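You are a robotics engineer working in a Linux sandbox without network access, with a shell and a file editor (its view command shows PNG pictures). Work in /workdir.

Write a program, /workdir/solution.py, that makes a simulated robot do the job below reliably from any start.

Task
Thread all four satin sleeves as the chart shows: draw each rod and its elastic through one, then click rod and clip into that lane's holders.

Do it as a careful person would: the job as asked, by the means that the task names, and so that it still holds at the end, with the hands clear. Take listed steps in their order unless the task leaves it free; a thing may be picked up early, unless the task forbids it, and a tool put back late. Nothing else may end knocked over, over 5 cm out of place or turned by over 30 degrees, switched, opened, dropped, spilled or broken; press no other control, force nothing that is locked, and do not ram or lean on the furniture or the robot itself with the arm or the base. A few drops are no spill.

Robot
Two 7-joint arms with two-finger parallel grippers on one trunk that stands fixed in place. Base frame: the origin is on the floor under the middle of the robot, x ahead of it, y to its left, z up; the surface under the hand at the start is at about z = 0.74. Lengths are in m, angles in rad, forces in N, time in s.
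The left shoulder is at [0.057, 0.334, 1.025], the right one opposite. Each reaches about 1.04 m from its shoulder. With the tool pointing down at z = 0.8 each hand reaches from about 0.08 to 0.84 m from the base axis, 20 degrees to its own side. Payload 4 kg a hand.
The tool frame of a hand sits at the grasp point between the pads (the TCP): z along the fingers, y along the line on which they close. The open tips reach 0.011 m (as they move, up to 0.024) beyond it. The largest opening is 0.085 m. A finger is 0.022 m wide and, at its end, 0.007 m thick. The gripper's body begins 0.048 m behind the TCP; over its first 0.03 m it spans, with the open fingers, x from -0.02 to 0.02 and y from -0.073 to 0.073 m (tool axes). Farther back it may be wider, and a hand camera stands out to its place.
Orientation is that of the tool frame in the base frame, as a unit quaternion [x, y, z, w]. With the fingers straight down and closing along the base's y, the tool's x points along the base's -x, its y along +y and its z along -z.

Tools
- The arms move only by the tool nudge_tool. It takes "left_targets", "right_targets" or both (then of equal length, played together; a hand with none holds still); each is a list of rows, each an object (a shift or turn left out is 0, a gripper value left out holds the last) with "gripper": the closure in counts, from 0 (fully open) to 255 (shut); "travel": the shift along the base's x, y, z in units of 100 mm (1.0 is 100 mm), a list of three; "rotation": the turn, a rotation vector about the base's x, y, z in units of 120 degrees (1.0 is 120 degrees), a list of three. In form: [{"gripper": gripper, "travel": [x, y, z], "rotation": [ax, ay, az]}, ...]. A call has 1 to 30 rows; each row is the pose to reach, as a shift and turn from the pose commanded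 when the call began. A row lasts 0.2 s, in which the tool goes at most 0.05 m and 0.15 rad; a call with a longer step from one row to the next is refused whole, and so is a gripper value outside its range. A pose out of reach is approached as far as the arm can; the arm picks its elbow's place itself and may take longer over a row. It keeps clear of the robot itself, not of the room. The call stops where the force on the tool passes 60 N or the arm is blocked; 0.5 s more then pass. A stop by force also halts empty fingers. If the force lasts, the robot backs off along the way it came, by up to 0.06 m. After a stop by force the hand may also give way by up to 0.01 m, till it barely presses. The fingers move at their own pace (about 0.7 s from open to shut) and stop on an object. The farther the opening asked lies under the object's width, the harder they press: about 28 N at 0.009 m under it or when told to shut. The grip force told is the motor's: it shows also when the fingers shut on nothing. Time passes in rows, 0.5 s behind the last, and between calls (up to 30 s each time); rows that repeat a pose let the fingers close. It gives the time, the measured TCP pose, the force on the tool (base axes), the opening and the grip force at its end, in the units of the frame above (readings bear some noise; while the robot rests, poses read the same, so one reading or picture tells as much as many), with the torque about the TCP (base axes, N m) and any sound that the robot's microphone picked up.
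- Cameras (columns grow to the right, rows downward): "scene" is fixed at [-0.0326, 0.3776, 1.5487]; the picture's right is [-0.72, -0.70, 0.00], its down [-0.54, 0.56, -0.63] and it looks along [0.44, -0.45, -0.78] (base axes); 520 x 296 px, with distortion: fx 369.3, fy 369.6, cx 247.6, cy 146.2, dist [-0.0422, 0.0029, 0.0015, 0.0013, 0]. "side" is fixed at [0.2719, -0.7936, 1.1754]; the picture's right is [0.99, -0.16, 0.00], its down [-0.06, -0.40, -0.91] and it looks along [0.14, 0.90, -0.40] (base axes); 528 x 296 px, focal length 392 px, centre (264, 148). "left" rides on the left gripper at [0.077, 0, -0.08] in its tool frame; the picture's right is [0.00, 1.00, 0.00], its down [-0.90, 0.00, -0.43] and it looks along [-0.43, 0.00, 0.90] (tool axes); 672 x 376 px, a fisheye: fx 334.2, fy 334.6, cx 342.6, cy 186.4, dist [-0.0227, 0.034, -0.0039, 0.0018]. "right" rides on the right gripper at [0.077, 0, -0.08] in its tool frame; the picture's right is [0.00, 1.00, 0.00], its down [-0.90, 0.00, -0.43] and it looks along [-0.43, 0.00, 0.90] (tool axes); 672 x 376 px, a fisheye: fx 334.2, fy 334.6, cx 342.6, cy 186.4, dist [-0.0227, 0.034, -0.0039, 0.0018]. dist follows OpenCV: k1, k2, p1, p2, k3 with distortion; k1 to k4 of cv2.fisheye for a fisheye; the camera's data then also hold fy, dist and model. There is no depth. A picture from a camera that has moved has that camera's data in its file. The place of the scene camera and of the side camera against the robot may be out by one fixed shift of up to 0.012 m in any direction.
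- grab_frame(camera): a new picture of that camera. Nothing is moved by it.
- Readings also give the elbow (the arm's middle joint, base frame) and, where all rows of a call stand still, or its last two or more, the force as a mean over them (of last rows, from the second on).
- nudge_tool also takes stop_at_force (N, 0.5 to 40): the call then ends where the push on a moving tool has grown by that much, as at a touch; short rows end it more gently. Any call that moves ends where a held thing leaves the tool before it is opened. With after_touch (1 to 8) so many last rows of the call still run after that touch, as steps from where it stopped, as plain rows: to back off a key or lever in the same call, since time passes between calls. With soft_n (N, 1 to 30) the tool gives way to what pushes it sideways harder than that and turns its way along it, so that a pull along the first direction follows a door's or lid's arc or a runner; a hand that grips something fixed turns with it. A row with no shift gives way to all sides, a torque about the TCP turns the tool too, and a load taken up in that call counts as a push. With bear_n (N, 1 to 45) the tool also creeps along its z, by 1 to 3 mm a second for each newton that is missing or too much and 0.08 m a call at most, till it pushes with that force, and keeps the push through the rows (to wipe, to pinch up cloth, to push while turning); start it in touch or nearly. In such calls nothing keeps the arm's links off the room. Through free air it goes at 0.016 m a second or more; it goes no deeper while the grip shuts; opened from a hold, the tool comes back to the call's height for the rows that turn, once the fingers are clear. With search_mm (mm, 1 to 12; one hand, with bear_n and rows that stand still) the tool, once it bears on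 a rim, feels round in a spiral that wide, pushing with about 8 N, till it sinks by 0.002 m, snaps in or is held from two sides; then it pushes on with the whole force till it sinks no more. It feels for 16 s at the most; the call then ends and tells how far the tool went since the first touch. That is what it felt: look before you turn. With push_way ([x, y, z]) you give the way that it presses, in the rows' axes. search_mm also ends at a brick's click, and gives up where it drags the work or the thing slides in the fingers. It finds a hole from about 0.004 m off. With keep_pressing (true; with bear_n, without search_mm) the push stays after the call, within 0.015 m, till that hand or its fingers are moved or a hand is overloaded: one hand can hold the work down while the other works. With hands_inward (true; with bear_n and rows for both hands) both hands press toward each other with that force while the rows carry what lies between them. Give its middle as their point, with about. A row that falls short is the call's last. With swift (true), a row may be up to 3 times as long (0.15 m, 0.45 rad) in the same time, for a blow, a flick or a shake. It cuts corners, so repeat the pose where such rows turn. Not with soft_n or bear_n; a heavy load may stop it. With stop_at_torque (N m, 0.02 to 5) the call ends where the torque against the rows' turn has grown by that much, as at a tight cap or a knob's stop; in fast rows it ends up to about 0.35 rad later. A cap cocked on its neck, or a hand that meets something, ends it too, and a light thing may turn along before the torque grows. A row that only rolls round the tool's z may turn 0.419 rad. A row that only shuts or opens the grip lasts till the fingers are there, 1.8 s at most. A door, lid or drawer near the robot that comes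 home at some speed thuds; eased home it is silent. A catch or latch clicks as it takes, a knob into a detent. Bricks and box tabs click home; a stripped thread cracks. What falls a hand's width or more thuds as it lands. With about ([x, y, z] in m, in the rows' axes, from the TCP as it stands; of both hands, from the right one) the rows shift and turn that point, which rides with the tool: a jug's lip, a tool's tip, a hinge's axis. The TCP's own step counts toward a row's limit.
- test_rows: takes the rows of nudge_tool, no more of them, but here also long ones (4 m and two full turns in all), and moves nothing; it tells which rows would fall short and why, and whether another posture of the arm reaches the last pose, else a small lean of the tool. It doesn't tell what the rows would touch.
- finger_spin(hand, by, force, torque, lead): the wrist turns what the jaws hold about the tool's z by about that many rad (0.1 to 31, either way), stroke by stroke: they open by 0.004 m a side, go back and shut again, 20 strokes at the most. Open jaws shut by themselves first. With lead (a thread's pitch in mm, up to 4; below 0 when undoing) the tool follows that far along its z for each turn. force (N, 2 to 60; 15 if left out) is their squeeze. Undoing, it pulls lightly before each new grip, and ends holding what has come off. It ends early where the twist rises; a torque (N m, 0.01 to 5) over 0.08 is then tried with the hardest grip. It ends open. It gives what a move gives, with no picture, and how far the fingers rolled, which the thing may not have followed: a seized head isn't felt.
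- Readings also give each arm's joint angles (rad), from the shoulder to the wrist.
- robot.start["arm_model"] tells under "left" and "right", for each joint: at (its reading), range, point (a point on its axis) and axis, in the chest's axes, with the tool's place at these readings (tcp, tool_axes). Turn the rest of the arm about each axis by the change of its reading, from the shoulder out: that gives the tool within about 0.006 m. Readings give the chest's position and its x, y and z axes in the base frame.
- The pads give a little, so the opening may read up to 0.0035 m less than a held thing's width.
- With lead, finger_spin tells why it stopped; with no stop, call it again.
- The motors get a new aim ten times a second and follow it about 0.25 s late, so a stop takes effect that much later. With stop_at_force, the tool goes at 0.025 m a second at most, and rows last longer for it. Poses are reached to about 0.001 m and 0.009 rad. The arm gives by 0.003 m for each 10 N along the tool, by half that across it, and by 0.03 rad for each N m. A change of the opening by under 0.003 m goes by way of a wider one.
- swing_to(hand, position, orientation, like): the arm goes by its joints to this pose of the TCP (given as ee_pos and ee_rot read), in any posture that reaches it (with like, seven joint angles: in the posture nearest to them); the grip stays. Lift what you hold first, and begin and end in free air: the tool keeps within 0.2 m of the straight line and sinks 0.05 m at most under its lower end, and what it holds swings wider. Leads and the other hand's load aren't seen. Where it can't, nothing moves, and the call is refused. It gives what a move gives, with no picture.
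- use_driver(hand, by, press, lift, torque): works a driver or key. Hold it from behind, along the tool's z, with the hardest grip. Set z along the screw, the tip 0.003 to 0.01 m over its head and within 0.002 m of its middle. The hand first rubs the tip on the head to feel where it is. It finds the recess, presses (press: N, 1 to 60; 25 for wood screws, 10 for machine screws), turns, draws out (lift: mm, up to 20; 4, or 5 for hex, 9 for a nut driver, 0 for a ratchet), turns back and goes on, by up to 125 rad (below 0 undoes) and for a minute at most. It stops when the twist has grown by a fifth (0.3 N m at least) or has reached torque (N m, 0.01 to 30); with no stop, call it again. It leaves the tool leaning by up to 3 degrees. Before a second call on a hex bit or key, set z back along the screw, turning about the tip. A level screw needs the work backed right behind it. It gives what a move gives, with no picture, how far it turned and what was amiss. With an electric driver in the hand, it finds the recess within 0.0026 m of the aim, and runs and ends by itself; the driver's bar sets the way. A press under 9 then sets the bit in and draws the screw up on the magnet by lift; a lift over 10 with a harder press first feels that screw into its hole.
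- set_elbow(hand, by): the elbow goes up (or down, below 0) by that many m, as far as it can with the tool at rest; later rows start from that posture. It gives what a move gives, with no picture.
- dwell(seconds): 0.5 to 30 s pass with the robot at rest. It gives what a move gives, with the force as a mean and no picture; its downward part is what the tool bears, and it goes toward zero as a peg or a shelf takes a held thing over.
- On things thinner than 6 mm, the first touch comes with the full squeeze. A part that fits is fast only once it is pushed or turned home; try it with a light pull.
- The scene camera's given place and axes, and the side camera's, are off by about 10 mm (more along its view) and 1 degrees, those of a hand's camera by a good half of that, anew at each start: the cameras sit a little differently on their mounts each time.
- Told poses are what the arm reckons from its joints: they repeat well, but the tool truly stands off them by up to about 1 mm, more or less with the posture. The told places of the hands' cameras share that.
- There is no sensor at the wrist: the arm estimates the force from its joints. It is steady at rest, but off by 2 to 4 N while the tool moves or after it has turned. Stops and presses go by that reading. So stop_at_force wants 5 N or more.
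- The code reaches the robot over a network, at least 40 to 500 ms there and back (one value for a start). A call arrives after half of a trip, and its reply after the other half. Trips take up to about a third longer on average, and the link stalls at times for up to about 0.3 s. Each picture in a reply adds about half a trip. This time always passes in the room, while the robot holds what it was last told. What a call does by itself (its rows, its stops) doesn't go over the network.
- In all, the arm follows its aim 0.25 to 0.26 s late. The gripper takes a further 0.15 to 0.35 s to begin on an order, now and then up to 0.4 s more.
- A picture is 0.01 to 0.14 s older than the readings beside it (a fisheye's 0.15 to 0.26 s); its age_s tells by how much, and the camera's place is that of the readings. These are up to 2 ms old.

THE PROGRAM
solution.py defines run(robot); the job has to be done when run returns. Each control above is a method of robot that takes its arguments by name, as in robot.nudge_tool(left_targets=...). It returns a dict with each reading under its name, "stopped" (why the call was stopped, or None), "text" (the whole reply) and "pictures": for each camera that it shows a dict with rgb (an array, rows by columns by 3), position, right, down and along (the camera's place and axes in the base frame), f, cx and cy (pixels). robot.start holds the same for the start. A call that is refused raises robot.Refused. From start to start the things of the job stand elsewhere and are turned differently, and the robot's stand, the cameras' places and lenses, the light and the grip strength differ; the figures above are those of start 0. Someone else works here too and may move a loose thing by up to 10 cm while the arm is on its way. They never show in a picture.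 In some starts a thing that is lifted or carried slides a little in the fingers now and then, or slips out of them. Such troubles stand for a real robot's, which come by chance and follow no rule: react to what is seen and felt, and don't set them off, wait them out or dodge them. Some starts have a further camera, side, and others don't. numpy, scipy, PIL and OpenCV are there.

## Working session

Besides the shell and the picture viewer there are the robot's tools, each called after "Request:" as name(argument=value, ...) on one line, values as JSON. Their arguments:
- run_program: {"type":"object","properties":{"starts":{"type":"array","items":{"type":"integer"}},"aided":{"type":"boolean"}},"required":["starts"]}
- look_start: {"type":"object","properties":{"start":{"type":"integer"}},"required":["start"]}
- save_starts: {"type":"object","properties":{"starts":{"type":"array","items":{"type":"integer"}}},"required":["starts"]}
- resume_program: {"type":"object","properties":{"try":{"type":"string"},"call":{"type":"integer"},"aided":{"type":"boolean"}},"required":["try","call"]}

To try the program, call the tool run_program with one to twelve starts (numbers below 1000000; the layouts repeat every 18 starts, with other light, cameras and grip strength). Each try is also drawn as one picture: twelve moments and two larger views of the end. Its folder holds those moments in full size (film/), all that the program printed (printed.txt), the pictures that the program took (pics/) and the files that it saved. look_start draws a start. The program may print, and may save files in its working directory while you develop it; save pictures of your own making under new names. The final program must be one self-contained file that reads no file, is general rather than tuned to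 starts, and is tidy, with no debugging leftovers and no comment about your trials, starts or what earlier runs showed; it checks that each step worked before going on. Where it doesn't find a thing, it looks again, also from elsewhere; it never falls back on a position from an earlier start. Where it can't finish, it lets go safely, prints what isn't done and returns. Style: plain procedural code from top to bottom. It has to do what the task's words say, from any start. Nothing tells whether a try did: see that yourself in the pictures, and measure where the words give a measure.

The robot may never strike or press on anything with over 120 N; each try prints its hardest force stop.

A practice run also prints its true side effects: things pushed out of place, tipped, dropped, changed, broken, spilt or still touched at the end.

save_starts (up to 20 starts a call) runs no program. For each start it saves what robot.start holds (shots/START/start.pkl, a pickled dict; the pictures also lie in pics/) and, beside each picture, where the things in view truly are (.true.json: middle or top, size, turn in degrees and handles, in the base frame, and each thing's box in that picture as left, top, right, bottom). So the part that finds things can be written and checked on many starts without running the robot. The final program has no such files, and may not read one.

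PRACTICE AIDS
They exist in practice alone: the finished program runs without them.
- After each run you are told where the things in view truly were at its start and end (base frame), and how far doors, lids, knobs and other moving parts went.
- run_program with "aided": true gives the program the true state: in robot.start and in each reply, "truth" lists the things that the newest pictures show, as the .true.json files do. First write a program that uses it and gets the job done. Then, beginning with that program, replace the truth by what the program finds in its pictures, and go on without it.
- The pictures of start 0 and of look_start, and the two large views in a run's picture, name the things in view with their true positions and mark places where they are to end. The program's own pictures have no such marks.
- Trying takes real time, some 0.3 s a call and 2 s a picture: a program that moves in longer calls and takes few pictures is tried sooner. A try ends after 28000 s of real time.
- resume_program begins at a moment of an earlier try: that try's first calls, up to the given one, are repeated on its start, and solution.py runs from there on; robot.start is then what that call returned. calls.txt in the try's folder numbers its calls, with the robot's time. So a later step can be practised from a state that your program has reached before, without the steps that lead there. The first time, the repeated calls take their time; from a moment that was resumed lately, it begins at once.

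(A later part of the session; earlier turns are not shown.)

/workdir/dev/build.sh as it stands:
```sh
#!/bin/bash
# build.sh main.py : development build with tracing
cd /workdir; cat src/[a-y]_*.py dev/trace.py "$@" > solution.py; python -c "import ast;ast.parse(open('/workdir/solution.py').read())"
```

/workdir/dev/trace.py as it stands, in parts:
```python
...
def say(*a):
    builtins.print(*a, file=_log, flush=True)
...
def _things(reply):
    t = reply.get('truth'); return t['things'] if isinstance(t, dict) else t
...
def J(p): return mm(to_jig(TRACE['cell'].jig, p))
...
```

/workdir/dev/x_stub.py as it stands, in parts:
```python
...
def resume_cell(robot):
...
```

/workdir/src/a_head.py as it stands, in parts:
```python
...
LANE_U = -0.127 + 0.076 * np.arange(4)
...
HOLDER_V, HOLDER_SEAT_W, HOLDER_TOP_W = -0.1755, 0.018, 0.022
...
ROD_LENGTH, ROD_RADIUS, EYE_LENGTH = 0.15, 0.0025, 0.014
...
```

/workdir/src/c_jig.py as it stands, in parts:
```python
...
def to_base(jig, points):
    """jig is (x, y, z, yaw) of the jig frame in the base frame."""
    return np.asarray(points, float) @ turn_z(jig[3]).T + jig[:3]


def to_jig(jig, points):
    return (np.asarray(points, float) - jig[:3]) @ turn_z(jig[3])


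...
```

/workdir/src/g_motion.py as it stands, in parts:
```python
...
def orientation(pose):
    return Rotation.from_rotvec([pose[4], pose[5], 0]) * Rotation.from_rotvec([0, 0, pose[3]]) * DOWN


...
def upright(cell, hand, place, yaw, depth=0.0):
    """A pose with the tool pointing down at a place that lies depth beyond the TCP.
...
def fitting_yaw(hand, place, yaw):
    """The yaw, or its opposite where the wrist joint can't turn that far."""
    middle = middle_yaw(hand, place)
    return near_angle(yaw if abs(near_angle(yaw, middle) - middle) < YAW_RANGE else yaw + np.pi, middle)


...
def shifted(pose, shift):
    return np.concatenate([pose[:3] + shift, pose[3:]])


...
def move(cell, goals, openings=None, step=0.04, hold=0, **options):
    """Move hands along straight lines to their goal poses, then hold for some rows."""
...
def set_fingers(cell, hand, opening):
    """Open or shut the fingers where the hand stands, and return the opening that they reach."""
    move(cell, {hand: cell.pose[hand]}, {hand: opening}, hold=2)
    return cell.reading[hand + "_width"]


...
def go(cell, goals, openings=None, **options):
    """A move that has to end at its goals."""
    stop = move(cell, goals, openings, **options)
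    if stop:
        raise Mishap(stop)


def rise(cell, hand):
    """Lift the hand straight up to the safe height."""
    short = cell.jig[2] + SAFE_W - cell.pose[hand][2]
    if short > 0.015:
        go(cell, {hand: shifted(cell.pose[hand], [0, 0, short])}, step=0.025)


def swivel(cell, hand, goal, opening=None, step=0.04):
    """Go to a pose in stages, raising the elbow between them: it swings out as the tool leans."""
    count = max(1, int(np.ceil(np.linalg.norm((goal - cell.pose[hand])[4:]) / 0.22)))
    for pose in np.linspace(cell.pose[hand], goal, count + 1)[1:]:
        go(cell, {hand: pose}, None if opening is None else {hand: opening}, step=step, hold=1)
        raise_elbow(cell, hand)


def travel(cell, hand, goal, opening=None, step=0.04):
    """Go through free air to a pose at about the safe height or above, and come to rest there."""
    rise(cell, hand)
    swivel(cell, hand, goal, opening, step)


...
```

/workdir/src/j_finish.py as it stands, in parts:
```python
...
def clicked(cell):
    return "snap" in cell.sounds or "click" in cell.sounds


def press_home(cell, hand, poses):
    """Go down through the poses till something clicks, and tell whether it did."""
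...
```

View /workdir/v/m.png

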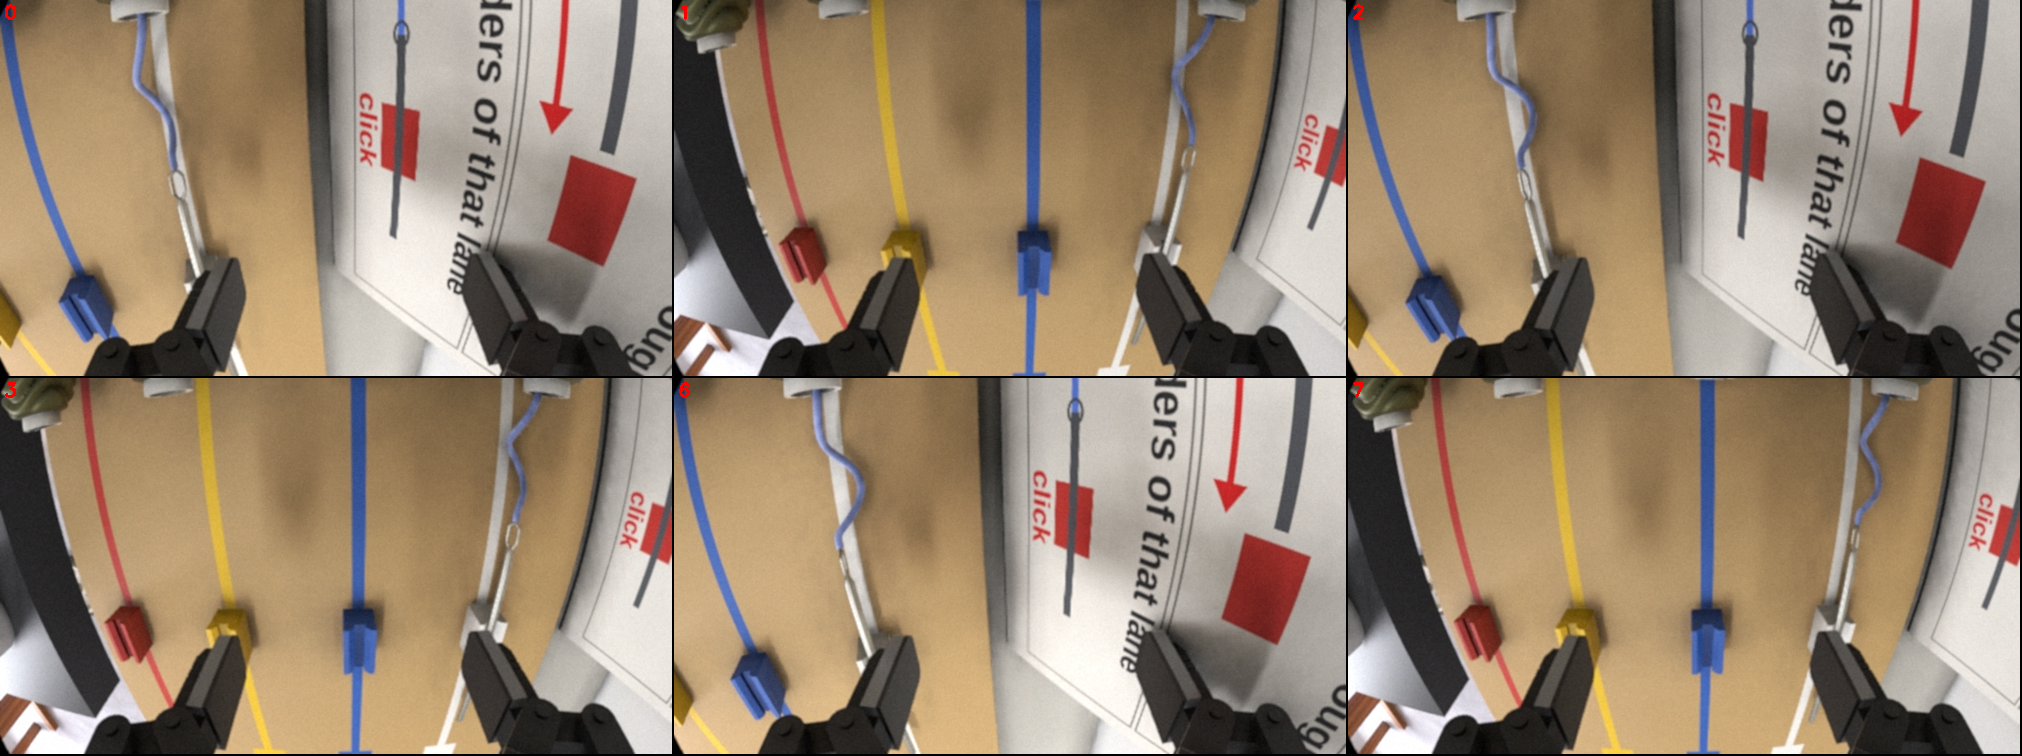

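```bash
cd /workdir; cat > dev/x_press.py <<'E'

def run(robot):
    cell = resume_cell(robot); lane = 3
    u, tail_v = LANE_U[lane], HOLDER_V + ROD_LENGTH / 2
    def state(tag):
        T = [t for t in _things(cell.robot.grab_frame(camera='right')) if t['name'] == 'jig rod']
        t = min(T, key=lambda t: np.linalg.norm(to_jig(cell.jig, t['centre'])[:2] - [u, HOLDER_V])); say('W', tag, J(t['centre']), t['yaw'], t['tilt'], t['size'])
        return to_jig(cell.jig, t['centre']), t['tilt']
    def tool(v, w, roll, dip=0):
        pose = np.array([*to_base(cell.jig, (u + 0.0007, v, w)), cell.jig[3] - np.pi / 2, -dip, -roll])
        return shifted(pose, -orientation(pose).apply([0, 0, 0.0157]))
    def take(v, roll):
        travel(cell, 'right', shifted(tool(v, 0.018, roll), [0, 0, 0.04]), 0.012)
        go(cell, {'right': tool(v, 0.018, roll)}, step=0.006, stop_at_force=8); set_fingers(cell, 'right', 0)
    def press():
        place = to_base(cell.jig, (u, HOLDER_V, HOLDER_SEAT_W + ROD_RADIUS))
        pose = upright(cell, 'right', place, fitting_yaw('right', place, cell.jig[3] - np.pi), 0.0224)
        travel(cell, 'right', shifted(pose, [0, 0, 0.02]), 0.042)
        move(cell, {'right': shifted(pose, [0, 0, -0.004])}, step=0.004, hold=1, stop_at_force=12)
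        done = clicked(cell); rise(cell, 'right')
        return done
    c, tilt = state('free')
    v = -0.218
    take(v + c[1] - HOLDER_V, 0)
    for d in (15, 22, 28, 33, 38, 42):
        r = np.radians(d)
        go(cell, {'right': tool(v, 0.023, r, 0.025)}, step=0.004)
        got = press_home(cell, 'right', [tool(v, 0.018 - k, r, 0.025) for k in (0.0, 0.002, 0.0035)])
        state('inhand %d %s' % (d, got))
        if got: break
    if not got:
        go(cell, {'right': tool(v, 0.0185, r)}, step=0.004); set_fingers(cell, 'right', 0.012); rise(cell, 'right')
        state('released'); state('pressed %s' % press()); take(v, r)
    go(cell, {'right': tool(v, 0.025, r)}, step=0.002)
    go(cell, {'right': tool(v, 0.018, r)}, step=0.004) if 0 else None
    v = -0.208
    for k in range(7):
        r = 0.72
        go(cell, {'right': tool(v if k else -0.218, 0.023, r)}, step=0.004)
        if k: state('held')
        move(cell, {'right': tool(v if k else -0.218, 0.0175 if k else 0.0205, r)}, step=0.004); set_fingers(cell, 'right', 0.011)
        go(cell, {'right': tool(v, 0.03, r)}, step=0.01)
        c, tilt = state('gaited')
        if tilt > 170: break
        swivel(cell, 'right', tool(v + c[1] - HOLDER_V, 0.03, -0.03)); go(cell, {'right': tool(v + c[1] - HOLDER_V, 0.018, -0.03)}, step=0.006); set_fingers(cell, 'right', 0)
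        state('gripped'); go(cell, {'right': tool(v, 0.023, 0)}, step=0.002)
    state('pressed %s' % press())
E
dev/build.sh dev/x_stub.py dev/x_press.py
```

```text
(no output)
```

Request:
resume_program(try="022_start0", call=110, aided=true)

```text
start 0: the program ran to its end; ended at 354 s after 130 calls; force stops 0; side effects: none; picture: runs/026_start0/film.png
truly, at the start (base frame, m): elastic cord middle [0.305, 0.106, 0.755]; stop clip middle [0.298, 0.175, 0.771], turned -90.0 degrees; jig rod middle [0.292, -0.011, 0.766], turned -90.0 degrees; elastic cord middle [0.361, 0.16, 0.753]; stop clip middle [0.412, 0.257, 0.759], turned -169.0 degrees; jig rod middle [0.368, -0.011, 0.766], turned -90.0 degrees; elastic cord middle [0.361, 0.141, 0.757]; stop clip middle [0.295, 0.238, 0.765], turned -129.0 degrees; jig rod middle [0.444, -0.009, 0.767], turned -90.0 degrees; elastic cord middle [0.581, 0.102, 0.754]; stop clip middle [0.605, 0.121, 0.766], turned -1.0 degrees; jig rod middle [0.52, -0.011, 0.766], turned -90.0 degrees; threading jig middle [0.419, -0.146, 0.773], turned -90.0 degrees; threading chart middle [0.647, -0.13, 0.886], turned -90.0 degrees
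truly, at the end (base frame, m): elastic cord middle [0.305, 0.106, 0.755]; stop clip middle [0.298, 0.175, 0.771], turned -90.0 degrees; jig rod middle [0.292, -0.011, 0.766], turned -90.0 degrees; elastic cord middle [0.361, 0.161, 0.753]; stop clip middle [0.412, 0.257, 0.759], turned -169.0 degrees; jig rod middle [0.368, -0.011, 0.766], turned -90.0 degrees; elastic cord middle [0.36, 0.142, 0.757]; stop clip middle [0.295, 0.239, 0.765], turned -129.0 degrees; jig rod middle [0.444, -0.009, 0.766], turned -90.0 degrees; elastic cord middle [0.533, -0.157, 0.771]; stop clip middle [0.558, -0.055, 0.778], turned -90.0 degrees; jig rod middle [0.546, -0.329, 0.754], turned -98.0 degrees; threading chart middle [0.647, -0.13, 0.886], turned -90.0 degrees; threading jig middle [0.419, -0.146, 0.773], turned -90.0 degrees
```

```bash
cd /workdir; d=$(ls -d runs/026*); echo $d; grep "^W\|heard\|stopped\|reach" $d/log.txt | cut -c1-170; tail -3 $d/printed.txt; grep -B2 "^W inhand" $d/log.txt | cut -c1-110
```

```text
runs/026_start0
W free [101.8, -164.9, 17.9] -91.0 45 [0.15, 0.006, 0.005]
W inhand 15 False [101.8, -174.9, 18.9] -90.0 30 [0.15, 0.006, 0.005]
W inhand 22 False [101.8, -174.9, 18.9] -90.0 24 [0.15, 0.006, 0.005]
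W inhand 28 False [101.8, -174.9, 18.9] -89.0 17 [0.15, 0.006, 0.005]
W inhand 33 False [100.8, -174.9, 18.9] -90.0 10 [0.15, 0.006, 0.005]
   . 219.1 r [93.0, -218.0, 30.4] [-90.0, -1.0, -38.0] F [0.1, -0.9, 0.6] w 0.0048 e -0.18  ['heard: snap']
W inhand 38 True [101.8, -175.9, 18.9] -90.0 3 [0.15, 0.006, 0.005]
   . 221.0 r [92.0, -217.7, 36.7] [-90.0, 0.0, -38.0] F [-0.7, -0.4, -0.8] w 0.0048 e -0.19  ['heard: pop']
W gaited [101.8, -174.9, 20.9] -84.0 1 [0.15, 0.006, 0.005]
W gripped [101.8, -175.9, 19.9] -90.0 0 [0.15, 0.006, 0.005]
W held [99.8, -176.9, 24.9] -89.0 39 [0.15, 0.006, 0.005]
W gaited [101.8, -175.9, 20.9] -84.0 1 [0.15, 0.006, 0.005]
W gripped [100.8, -174.9, 19.9] -90.0 0 [0.15, 0.006, 0.005]
W held [99.8, -175.9, 24.9] -90.0 39 [0.15, 0.006, 0.005]
W gaited [101.8, -175.9, 20.9] -84.0 1 [0.15, 0.006, 0.005]
W gripped [100.8, -174.9, 19.9] -90.0 0 [0.15, 0.006, 0.005]
W held [99.8, -175.9, 23.9] -90.0 39 [0.15, 0.006, 0.005]
W gaited [101.8, -174.9, 19.9] -87.0 41 [0.15, 0.006, 0.005]
W gripped [100.8, -172.9, 18.9] -90.0 44 [0.15, 0.006, 0.005]
W held [100.8, -173.9, 23.9] -90.0 87 [0.15, 0.006, 0.005]
W gaited [101.8, -172.9, 19.9] -87.0 93 [0.15, 0.006, 0.005]
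W gripped [100.8, -171.9, 18.9] -90.0 90 [0.15, 0.006, 0.005]
W held [100.8, -174.9, 22.9] -90.0 132 [0.15, 0.006, 0.005]
W gaited [101.8, -173.9, 19.9] -86.0 93 [0.15, 0.006, 0.005]
W gripped [100.8, -172.9, 17.9] -90.0 91 [0.15, 0.006, 0.005]
W held [99.8, -174.9, 23.9] -90.0 133 [0.15, 0.006, 0.005]
W gaited [101.8, -174.9, 19.9] -87.0 101 [0.15, 0.006, 0.005]
W gripped [100.8, -173.9, 17.9] -90.0 90 [0.15, 0.006, 0.005]
W pressed False [127.8, -183.9, 1.9] -98.0 180 [0.15, 0.006, 0.005]
   . 197.7 r [98.1, -217.4, 32.3] [-90.0, -1.0, -15.0] F [0.3, -0.9, 3.7] w 0.0048 e -0.22  
   . 198.8 r [98.1, -217.5, 31.9] [-90.0, -1.0, -15.0] F [1.0, 1.1, 6.3] w 0.0048 e -0.22  
W inhand 15 False [101.8, -174.9, 18.9] -90.0 30 [0.15, 0.006, 0.005]
--
   . 203.5 r [96.8, -217.8, 31.3] [-90.0, -1.0, -22.0] F [1.5, -1.0, 2.1] w 0.0048 e -0.21  
   . 204.6 r [96.6, -217.7, 31.1] [-90.0, -1.0, -22.0] F [0.9, -1.0, 6.4] w 0.0048 e -0.21  
W inhand 22 False [101.8, -174.9, 18.9] -90.0 24 [0.15, 0.006, 0.005]
--
   . 209.0 r [95.2, -217.5, 30.9] [-90.0, -1.0, -28.0] F [2.3, -1.1, 3.2] w 0.0048 e -0.19  
   . 210.2 r [95.4, -217.6, 30.7] [-90.0, -1.0, -28.0] F [0.9, -0.4, 5.1] w 0.0048 e -0.19  
W inhand 28 False [101.8, -174.9, 18.9] -89.0 17 [0.15, 0.006, 0.005]
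--
   . 214.8 r [93.9, -217.9, 30.3] [-90.0, -1.0, -33.0] F [1.3, 0.4, 2.6] w 0.0048 e -0.18  
   . 215.9 r [93.9, -217.9, 30.0] [-90.0, -1.0, -33.0] F [2.8, 0.1, 6.6] w 0.0048 e -0.19  
W inhand 33 False [100.8, -174.9, 18.9] -90.0 10 [0.15, 0.006, 0.005]
   . 217.4 r [91.5, -218.2, 34.7] [-90.0, -1.0, -38.0] F [0.7, 0.2, 0.9] w 0.0048 e -0.18  
   . 219.1 r [93.0, -218.0, 30.4] [-90.0, -1.0, -38.0] F [0.1, -0.9, 0.6] w 0.0048 e -0.18  ['heard: snap']
W inhand 38 True [101.8, -175.9, 18.9] -90.0 3 [0.15, 0.006, 0.005]
```

```bash
cd /workdir; wc -l src/*.py; cat src/a_head.py src/g_motion.py
```

```text
   32 src/a_head.py
   98 src/b_camera.py
  209 src/c_jig.py
  150 src/d_clip.py
  194 src/e_rod.py
  255 src/g_motion.py
   59 src/h_survey.py
  195 src/i_feed.py
  248 src/j_finish.py
 1440 total
"""Thread four sleeves: draw each rod and its elastic through a tube, then click rod and clip home.

The jig frame has its origin in the middle of the board's top face: u runs across the lanes (from
the red to the white one), v along them (from the rod holders to the cradles) and w up.
"""
import itertools
from types import SimpleNamespace

import cv2
import numpy as np
from scipy import ndimage
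from scipy.optimize import least_squares
from scipy.spatial import ConvexHull, cKDTree
from scipy.spatial.transform import Rotation

# ---------------------------------------------------------------- sizes of the things (m)

TABLE_Z = 0.74
BOARD_HALF = np.array([0.1672, 0.36])
BOARD_THICK = 0.012
BOARD_BLUENESS = -0.45       # log of blue over red
LANE_COLOURS = ("red", "yellow", "blue", "white")
LANE_U = -0.127 + 0.076 * np.arange(4)
TUBE_W, TUBE_REST_W, TUBE_MOUTH_V, TUBE_END_V = 0.0355, 0.030, 0.040, -0.0385
HOLDER_V, HOLDER_SEAT_W, HOLDER_TOP_W = -0.1755, 0.018, 0.022
TRAY_DU, TRAY_V, TRAY_FLOOR_W = 0.038, 0.0774, 0.006
CRADLE_V, CRADLE_SEAT_W = (0.084, 0.186), 0.0143
ROD_LENGTH, ROD_RADIUS, EYE_LENGTH = 0.15, 0.0025, 0.014
CORD_LENGTH, CORD_RADIUS = 0.24, 0.0018
TIP_REACH = 0.024            # how far the shut fingertips reach beyond the TCP
HANDS = ("left", "right")



# ---------------------------------------------------------------- moving the hands
# A pose is (x, y, z, yaw, lean_x, lean_y): the tool points down, is turned by yaw about the
# vertical and is then leant by a level rotation vector. Yaw is kept unwrapped, like the wrist joint.

DOWN = Rotation.from_quat([0, 1, 0, 0])
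SHOULDER = {"left": np.array([0.057, 0.334, 1.025]), "right": np.array([0.057, -0.334, 1.025])}
WRIST_BEHIND_TCP, WRIST_RANGE, YAW_RANGE = 0.3095, (0.275, 0.705), 2.6
WORK_YAW = {"left": np.pi / 2, "right": -np.pi / 2}
HAND_CORNERS = np.vstack([box(-0.02, 0.02, -0.073, 0.073, -0.1, -0.048), box(0.062, 0.097, -0.018, 0.018, -0.11, -0.072)])
WALL_V = 0.73                # the side wall stands a little farther than this
SAFE_W = 0.11                # with the TCP this high, the fingers pass over all that is on the board


class Mishap(Exception):
    """A step didn't work; it may be tried again."""


def orientation(pose):
    return Rotation.from_rotvec([pose[4], pose[5], 0]) * Rotation.from_rotvec([0, 0, pose[3]]) * DOWN


def bearing(hand, place):
    """The direction from the hand's shoulder to a place."""
    return np.arctan2(place[1] - SHOULDER[hand][1], place[0] - SHOULDER[hand][0])


def near_angle(angle, reference):
    return angle + 2 * np.pi * np.round((reference - angle) / (2 * np.pi))


def middle_yaw(hand, place):
    """The yaw at which the wrist joint is in the middle of its range."""
    return bearing(hand, place) + (np.pi if hand == "left" else -np.pi)


def pose_of(place, axes, yaw_near):
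    """The pose of a tool with these axes (as columns), with its yaw unwrapped near yaw_near."""
    swing = np.cross([0, 0, -1], axes[:, 2])
    lean = unit(swing) * np.arctan2(np.linalg.norm(swing), -axes[2, 2])
    upright = Rotation.from_rotvec(-lean).apply(axes[:, 1])
    return np.array([*place, near_angle(np.arctan2(-upright[0], upright[1]), yaw_near), lean[0], lean[1]])


def measured_pose(reading, hand):
    place = np.array(reading[hand + "_ee_pos"], float)
    wrist_joint = reading[hand + "_joint angles"][6]
    yaw_near = middle_yaw(hand, place) + (-wrist_joint if hand == "left" else wrist_joint)
    return pose_of(place, Rotation.from_quat(reading[hand + "_ee_rot"]).as_matrix(), yaw_near)


def wrist_offset(hand, pose):
    return pose[:3] - WRIST_BEHIND_TCP * orientation(pose).apply([0, 0, 1]) - SHOULDER[hand]


def overreach(hand, pose):
    """How far the wrist would lie beyond the arm's easy reach; below 0 where it is too near."""
    distance = np.linalg.norm(wrist_offset(hand, pose))
    return distance - np.clip(distance, *WRIST_RANGE)


def chart_gap(jig, pose):
    """How far the gripper and its camera keep off the chart that leans behind the last lane."""
    u, v, w = to_jig(jig, orientation(pose).apply(HAND_CORNERS) + pose[:3]).T
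    return np.min(np.where(v < 0.3, 0.168 + 0.32 * (w + BOARD_THICK), 0.26) - u)


def upright(cell, hand, place, yaw, depth=0.0):
    """A pose with the tool pointing down at a place that lies depth beyond the TCP.

    The tool leans only as far as the arm's reach and the chart make it.
    """
    pose = np.array([*place, yaw, 0.0, 0.0])
    angle = bearing(hand, place)
    way = np.sign(overreach(hand, pose))
    while np.hypot(*pose[4:]) < 0.6:
        pose[:3] = place - orientation(pose).apply([0, 0, depth])
        if chart_gap(cell.jig, pose) < 0.006:
            pose[5] -= 0.02
        elif way * overreach(hand, pose) > 0:
            pose[4:] += way * 0.02 * np.array([np.sin(angle), -np.cos(angle)])
        else:
            break
    return pose


def slanting(hand, place, heading, pitch, camera_ahead, depth):
    """A pose whose fingers slant by pitch toward a heading, at a place that lies depth beyond the TCP."""
    yaw = near_angle(heading + np.pi * camera_ahead, middle_yaw(hand, place))
    pose = np.array([*place, yaw, pitch * np.sin(heading), -pitch * np.cos(heading)])
    return shifted(pose, -orientation(pose).apply([0, 0, depth]))


def is_easy(cell, hand, pose):
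    """Whether the arm reaches the pose and keeps off the chart and the walls."""
    u, v, w = to_jig(cell.jig, SHOULDER[hand] + wrist_offset(hand, pose))
    return (abs(overreach(hand, pose)) < 0.005 and abs(pose[3] - middle_yaw(hand, pose)) < YAW_RANGE
            and chart_gap(cell.jig, pose) > 0.004 and u < min(0.1 + 0.32 * w, 0.19) and v < WALL_V - 0.1)


def over(cell, hand, place, yaw=None):
    """The upright pose at a place in the jig frame; by default the camera faces away from the tubes."""
    yaw = WORK_YAW[hand] if yaw is None else yaw
    return upright(cell, hand, to_base(cell.jig, place), cell.jig[3] + yaw)


def fitting_yaw(hand, place, yaw):
    """The yaw, or its opposite where the wrist joint can't turn that far."""
    middle = middle_yaw(hand, place)
    return near_angle(yaw if abs(near_angle(yaw, middle) - middle) < YAW_RANGE else yaw + np.pi, middle)


def grip_on(pose, place, axes):
    """Where a held thing's frame lies in the tool frame."""
    tool = orientation(pose).as_matrix()
    return SimpleNamespace(place=(place - pose[:3]) @ tool, axes=tool.T @ axes)


def held_frame(cell, hand):
    """The place and axes of what the hand holds."""
    tool = orientation(cell.pose[hand]).as_matrix()
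    return cell.pose[hand][:3] + tool @ cell.grip[hand].place, tool @ cell.grip[hand].axes


def carrying(grip, hand, place, axes):
    """The pose that brings the frame of a thing, held with this grip, to this place and these axes."""
    tool = axes @ grip.axes.T
    return pose_of(place - tool @ grip.place, tool, middle_yaw(hand, place))


def shifted(pose, shift):
    return np.concatenate([pose[:3] + shift, pose[3:]])


def closure(opening):
    return int(np.clip(round(255 * (1 - opening / 0.085)), 0, 255))


def play(cell, paths, openings=None, **options):
    """Play lists of poses of equal length, one for each moving hand. Returns why it stopped, or None."""
    count = len(next(iter(paths.values())))
    cell.sounds = ""
    for first in range(0, count, 20):
        arguments = {}
        for hand, path in paths.items():
            origin = cell.pose[hand]
            rows = [{"travel": ((pose - origin)[:3] * 10).tolist(),
                     "rotation": ((orientation(pose) * orientation(origin).inv()).as_rotvec() / np.radians(120)).tolist()}
                    for pose in path[first:first + 20]]
            if openings and hand in openings:
                rows[0]["gripper"] = closure(openings[hand])
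            arguments[hand + "_targets"] = rows
        cell.reading = reply = cell.robot.nudge_tool(**arguments, **options)
        cell.sounds += " ".join(line for line in reply["text"].splitlines() if line.startswith("heard"))
        for hand, path in paths.items():
            cell.pose[hand] = path[first:first + 20][-1].copy()
        fell_short = "out of reach" in reply["text"]
        if reply["stopped"] or fell_short:
            for hand in paths:
                cell.pose[hand] = measured_pose(reply, hand)
            return reply["stopped"] or "out of reach"
    return None


def move(cell, goals, openings=None, step=0.04, hold=0, **options):
    """Move hands along straight lines to their goal poses, then hold for some rows."""
    changes = {hand: goal - cell.pose[hand] for hand, goal in goals.items()}
    count = max(max(1, int(np.ceil(np.linalg.norm(change[:3]) / step)), int(np.ceil(np.linalg.norm(change[3:]) / 0.14)))
                for change in changes.values())
    shares = np.minimum(np.arange(1, count + hold + 1) / count, 1)
    return play(cell, {hand: [cell.pose[hand] + share * change for share in shares] for hand, change in changes.items()},
                openings, **options)


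def elbow_offset(cell, hand):
    """How far the elbow stands off the upright plane through shoulder and wrist."""
    across = unit(np.cross([0, 0, 1], wrist_offset(hand, cell.pose[hand])))
    return (np.array(cell.reading[hand + "_elbow"]) - SHOULDER[hand]) @ across


def raise_elbow(cell, hand):
    """Keep the elbow up, where it is clear of the walls."""
    offset = elbow_offset(cell, hand)
    by_wall = cell.jig is not None and to_jig(cell.jig, cell.reading[hand + "_elbow"])[1] > WALL_V - 0.17
    if abs(offset) > 0.13 or (by_wall and offset > 0.02):
        cell.reading = cell.robot.set_elbow(hand=hand, by=0.2)


def take_posture(cell, hand):
    """Bring the arm into its elbow-up posture with the hand facing ahead; it has to be in free air."""
    place, sign = cell.pose[hand][:3], 1 if hand == "left" else -1
    angle = bearing(hand, place)
    like = [-sign * angle, 0.2, 0.0, 1.6, 0.0, 1.35, np.pi + sign * angle]
    if np.abs(np.array(cell.reading[hand + "_joint angles"]) - like).max() > 1.2:
        cell.reading = cell.robot.swing_to(hand=hand, position=place.tolist(), orientation=DOWN.as_quat().tolist(), like=like)
        cell.pose[hand] = measured_pose(cell.reading, hand)
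    raise_elbow(cell, hand)


def set_fingers(cell, hand, opening):
    """Open or shut the fingers where the hand stands, and return the opening that they reach."""
    move(cell, {hand: cell.pose[hand]}, {hand: opening}, hold=2)
    return cell.reading[hand + "_width"]


def follow(cell, paths):
    """Play paths that have to be gone to their end."""
    stop = play(cell, paths)
    if stop:
        raise Mishap(stop)


def go(cell, goals, openings=None, **options):
    """A move that has to end at its goals."""
    stop = move(cell, goals, openings, **options)
    if stop:
        raise Mishap(stop)


def rise(cell, hand):
    """Lift the hand straight up to the safe height."""
    short = cell.jig[2] + SAFE_W - cell.pose[hand][2]
    if short > 0.015:
        go(cell, {hand: shifted(cell.pose[hand], [0, 0, short])}, step=0.025)


def swivel(cell, hand, goal, opening=None, step=0.04):
    """Go to a pose in stages, raising the elbow between them: it swings out as the tool leans."""
    count = max(1, int(np.ceil(np.linalg.norm((goal - cell.pose[hand])[4:]) / 0.22)))
    for pose in np.linspace(cell.pose[hand], goal, count + 1)[1:]:
        go(cell, {hand: pose}, None if opening is None else {hand: opening}, step=step, hold=1)
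        raise_elbow(cell, hand)


def travel(cell, hand, goal, opening=None, step=0.04):
    """Go through free air to a pose at about the safe height or above, and come to rest there."""
    rise(cell, hand)
    swivel(cell, hand, goal, opening, step)


def look(cell, hand):
    """A view from the hand, which has to be at rest."""
    reply = cell.robot.grab_frame(camera=hand)
    view = mount(make_view(reply["pictures"][hand], hand, cell.reading), cell.errors[hand])
    view["free"] = free_mask(view)
    return view if cell.jig is None else mark_colours(view, cell.jig, cell.tint[hand])


def look_from(cell, hand, poses, opening=None, step=0.04):
    views = []
    for pose in poses:
        travel(cell, hand, pose, opening, step)
        views.append(look(cell, hand))
    return views
```

```bash
cd /workdir; cat src/i_feed.py
```

```text
# ---------------------------------------------------------------- step 1: the rod goes into the tube
# A held rod's frame has its origin at the tail and its first axis toward the nose.

ROD_SEARCH = (((0.07, 0.12, 0.19), (-0.06, 0.17, 0.19)),
              ((-0.05, 0.36, 0.19), (0.07, 0.42, 0.19)),
              ((0.08, 0.27, 0.15), (-0.08, 0.26, 0.15), (0.0, 0.02, 0.2), (0.0, 0.54, 0.19)))
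HANG_W, TOUCH_W = 0.345, 0.288       # heights of the rod's tail at which its clip hangs clear and touches down
PUSH_END_V = TUBE_MOUTH_V + 0.014


def rod_axes(way):
    across = unit(np.cross([0, 0, 1], way))
    return np.stack([way, across, np.cross(way, across)], 1)


def rod_pose(cell, hand, tail):
    """The pose that holds the rod level along the lanes, with its tail at a place in the jig frame.

    The tool rolls about the rod as far as the arm's reach and the chart make it.
    """
    poses = []
    for roll in sorted(np.linspace(-0.5, 0.5, 41), key=abs):
        level = Rotation.from_rotvec([roll, 0, 0]).as_matrix()
        poses.append(carrying(cell.grip[hand], hand, to_base(cell.jig, tail), turn_z(cell.jig[3] - np.pi / 2) @ level))
    return min(poses, key=lambda pose: abs(overreach(hand, pose)) + 3 * max(0, 0.006 - chart_gap(cell.jig, pose))
               + 0.03 * np.hypot(*pose[4:]))


def yaw_along(hand, rod):
    """The yaw at which the fingers close across a rod, with the camera toward the rod's longer part if it can be."""
    way = -rod.way if hand == "left" else rod.way
    return fitting_yaw(hand, rod.tail, np.arctan2(way[1], way[0]))


def choose_rod(cell, lane, count):
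    """Look over the loose end for the rods that are left. Returns the best to take, all of them and the views."""
    views, rods = [], []
    for places in ROD_SEARCH:
        views += look_from(cell, "left", [over(cell, "left", place) for place in places], 0.085)
        if len(views) == len(places):
            check_jig(cell, views)
        rods = [rod for rod in find_rods(views) if to_jig(cell.jig, rod.tail)[1] > TUBE_END_V]
        if len(rods) >= count or (rods and len(views) >= 4):
            break
    if not rods:
        raise Mishap("no loose rod is to be seen")

    def drawback(rod):
        middle = to_jig(cell.jig, (rod.tail + rod.nose) / 2)
        at_home = np.linalg.norm(middle[:2] - [LANE_U[lane], np.mean(CRADLE_V)]) < 0.02
        cradled = abs(middle[2] - CRADLE_SEAT_W) < 0.006 and abs(middle[1] - np.mean(CRADLE_V)) < 0.02
        shunned = sum(gap_to_rod(place, rod) < 0.01 for place in cell.failed_grips)
        return 2 * cord_on_rod(views, rod) + (0 if at_home else 1 if cradled else 0.6) + 0.5 * shunned - rod.shaft - rod.ends

    return min(rods, key=drawback), rods, views


def inspect_rod(cell, hand, rod):
    """Measure a rod from close by. Returns it with the views."""
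    across = rod_axes(rod.way)[:, 1]
    yaw = yaw_along(hand, rod)
    middle = (rod.tail + rod.nose) / 2 + np.array([np.cos(yaw), np.sin(yaw), 0]) * 0.005
    poses = [upright(cell, hand, np.array([*(middle + side * across)[:2], cell.jig[2] + 0.12]), yaw) for side in (-0.04, 0.04)]
    views = look_from(cell, hand, sorted(poses, key=lambda pose: np.linalg.norm(pose[:3] - cell.pose[hand][:3])), 0.085)
    rod = refine_rod([make_plan(view) for view in views], rod.tail[None], rod.way[None])
    if rod.shaft < 0.3 or rod.ends < 0.2:
        cell.failed_grips.append(middle)
        raise Mishap("the rod isn't where it was seen")
    return rod, views


def clear_reach(cell, views, rod, reaches):
    """Of these distances from the tail, the first at which the fingertips have the most room."""
    along, aside = np.meshgrid(np.linspace(-0.012, 0.012, 9), np.array([-15, -12, -9, -6, 6, 9, 12, 15]) / 1000)
    footprint = np.stack([along.ravel(), aside.ravel(), 0 * along.ravel()], 1) @ rod_axes(rod.way).T
    costs = []
    for number, reach in enumerate(reaches):
        place = rod.tail + reach * rod.way
        maps = np.array([sample(view["plan"].maps, plan_pixels(view["plan"], place + footprint)) for view in views])
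        shunned = sum(np.linalg.norm(place - failed) < 0.005 for failed in cell.failed_grips)
        costs.append(maps[..., :2].max(2).min(0).mean() + 0.01 * number + 0.1 * shunned)
    return reaches[int(np.argmin(costs))]


def grip_rod(cell, hand, rod, reach, opening=0.02):
    """Grip a rod at this distance from its tail."""
    place = rod.tail + reach * rod.way
    floor = floor_under(cell.jig, place)
    lying = place[2] - floor < 0.009
    if lying:
        place[2] = floor + ROD_RADIUS
    pose = upright(cell, hand, place, yaw_along(hand, rod), 0.0215 if lying else 0.0157)
    back = -orientation(pose).apply([0, 0, 1])
    travel(cell, hand, shifted(pose, [0, 0, 0.07]), opening)
    go(cell, {hand: shifted(pose, back * 0.035)}, hold=1)
    if not rod_is_there(look(cell, hand), cell.jig, rod, place):
        raise Mishap("the rod has been moved")
    cell.failed_grips.append(place)
    stop = move(cell, {hand: shifted(pose, -back * (0.004 if lying else 0))}, step=0.004, stop_at_force=7)
    short = (cell.pose[hand][:3] - pose[:3]) @ back
    if stop and short > 0.003 + 0.015 * np.hypot(*pose[4:]):
        raise Mishap("the fingers met something beside the rod")
    if lying:
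        move(cell, {hand: shifted(pose, back * max(short + 0.0003, -0.001))})
    if not 0.003 < set_fingers(cell, hand, 0) < 0.0065:
        raise Mishap("the fingers didn't close on the rod alone")
    cell.failed_grips.pop()
    way = unit(rod.way * [1, 1, 0 if lying and abs(rod.way[2]) < 0.05 else 1])
    closing = orientation(cell.pose[hand]).apply([0, 1, 0])
    level = unit(closing * [1, 1, 0])
    way = unit(way - level * (way @ level))
    cell.grip[hand] = grip_on(cell.pose[hand], place - reach * way, rod_axes(way))


def rod_is_there(view, jig, rod, place):
    """Whether the view shows the rod's shaft, on that side of the tubes where the place is."""
    plan = make_plan(view)
    shaft = np.linspace(rod.tail, rod.nose, 50)
    v = to_jig(jig, shaft)[:, 1]
    shaft = shaft[v > TUBE_MOUTH_V + 0.005 if to_jig(jig, place)[1] > 0 else v < TUBE_END_V - 0.003]
    shaft = shaft[:, None] + np.array([-0.002, 0, 0.002])[:, None] * rod_axes(rod.way)[:, 1]
    maps = sample(plan.maps, plan_pixels(plan, shaft))
    seen = maps[..., 2].min(1) > 0.99
    return seen.sum() < 4 or maps[seen, :, 0].max(1).mean() > 0.3


def map_clutter(cell, views, rods):
    """The clips and loose rods on the open part of the board, as a tree of places in the jig frame."""
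    points = [dark_points(view, cell.jig)[::9] for view in views] + [np.linspace(rod.tail, rod.nose, 20) for rod in rods]
    points = to_jig(cell.jig, np.vstack(points))[:, :2]
    return cKDTree(np.vstack([points[(points[:, 1] > 0.22) & (np.abs(points[:, 0]) < BOARD_HALF[0])], [[1, 1]]]))


def landing_place(clutter, lane):
    """A place where the clip can be set down and tipped toward the tubes."""
    def room(place):
        track = np.stack([np.full(8, place[0]), place[1] + np.linspace(-0.06, 0.015, 8)], 1)
        return min(clutter.query(track)[0].min(), 0.07) - 0.05 * abs(place[0] - LANE_U[lane]) - 0.3 * abs(place[1] - 0.32)

    return max(itertools.product(np.linspace(-0.09, 0.09, 19), (0.29, 0.305, 0.32)), key=room)


def glide(cell, hand, goal, seconds):
    """Move for a whole number of seconds, which is the period of the hanging clip's swing."""
    start = cell.pose[hand]
    seconds = max(seconds, int(np.ceil(np.linalg.norm((goal - start)[3:]) / 0.6)), int(np.ceil(np.linalg.norm((goal - start)[:3]) / 0.15)))
    follow(cell, {hand: list(np.linspace(start, goal, 5 * seconds + 1)[1:])})


def land_clip(cell, u, v):
    """Hang the clip from the held rod, free of the others, and lay it down with its elastic toward the tubes."""
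    glide(cell, "left", rod_pose(cell, "left", (u, v, 0.17)), 2)
    glide(cell, "left", rod_pose(cell, "left", (u, v, HANG_W)), 4)
    cell.reading = cell.robot.dwell(seconds=2)
    glide(cell, "left", rod_pose(cell, "left", (u, v, TOUCH_W)), 2)
    arc = [(0.237 * np.sin(angle), TOUCH_W - 0.239 + 0.237 * np.cos(angle)) for angle in np.radians(np.linspace(5, 45, 8))]
    steps = arc + list(np.linspace(arc[-1], (0.24, 0.13), 5)[1:])
    follow(cell, {"left": [rod_pose(cell, "left", (u, v - back, w)) for back, w in steps]})
    cell.clip_place = to_base(cell.jig, (u, v - 0.04, 0.01))


def push_rod_in(cell, lane):
    """Push the held rod into the tube, taking it again farther back till its nose is out at the far end."""
    u = LANE_U[lane]
    start_v = TUBE_MOUTH_V + ROD_LENGTH + 0.015
    travel(cell, "left", rod_pose(cell, "left", (u, start_v, 0.09)), step=0.025)
    go(cell, {"left": rod_pose(cell, "left", (u, start_v, TUBE_W))}, step=0.01, stop_at_force=7)
    reach = abs(cell.grip["left"].place @ cell.grip["left"].axes[:, 0])
    go(cell, {"left": rod_pose(cell, "left", (u, PUSH_END_V + reach, TUBE_W))}, step=0.005, stop_at_force=7)
    pushed = rod_pose(cell, "left", (u, PUSH_END_V + reach, TUBE_REST_W + 0.002))
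    go(cell, {"left": pushed})
    cell.grip["left"], cell.stage = None, "fed"
    set_fingers(cell, "left", 0.013)
    if reach > 0.031:
        go(cell, {"left": shifted(pushed, turn_z(cell.jig[3]) @ [0, reach - 0.028, -0.001])}, step=0.01)
        set_fingers(cell, "left", 0)
        move(cell, {"left": pushed}, step=0.005, stop_at_force=7)
        set_fingers(cell, "left", 0.013)
    rise(cell, "left")


def feed_rod(cell, lane, count):
    """Take a loose rod, bring its clip to a clear place and push the rod into the lane's tube."""
    park(cell, "right")
    rod, rods, views = choose_rod(cell, lane, count)
    clutter = map_clutter(cell, views, [other for other in rods if other is not rod])
    rod, views = inspect_rod(cell, "left", rod)
    cradled = abs(to_jig(cell.jig, rod.tail)[2] - CRADLE_SEAT_W) < 0.005
    reach = clear_reach(cell, views, rod, (0.045, 0.05, 0.055) if cradled else (0.045, 0.037, 0.052, 0.028, 0.057))
    grip_rod(cell, "left", rod, reach)
    rise(cell, "left")
    land_clip(cell, *landing_place(clutter, lane))
    push_rod_in(cell, lane)
```

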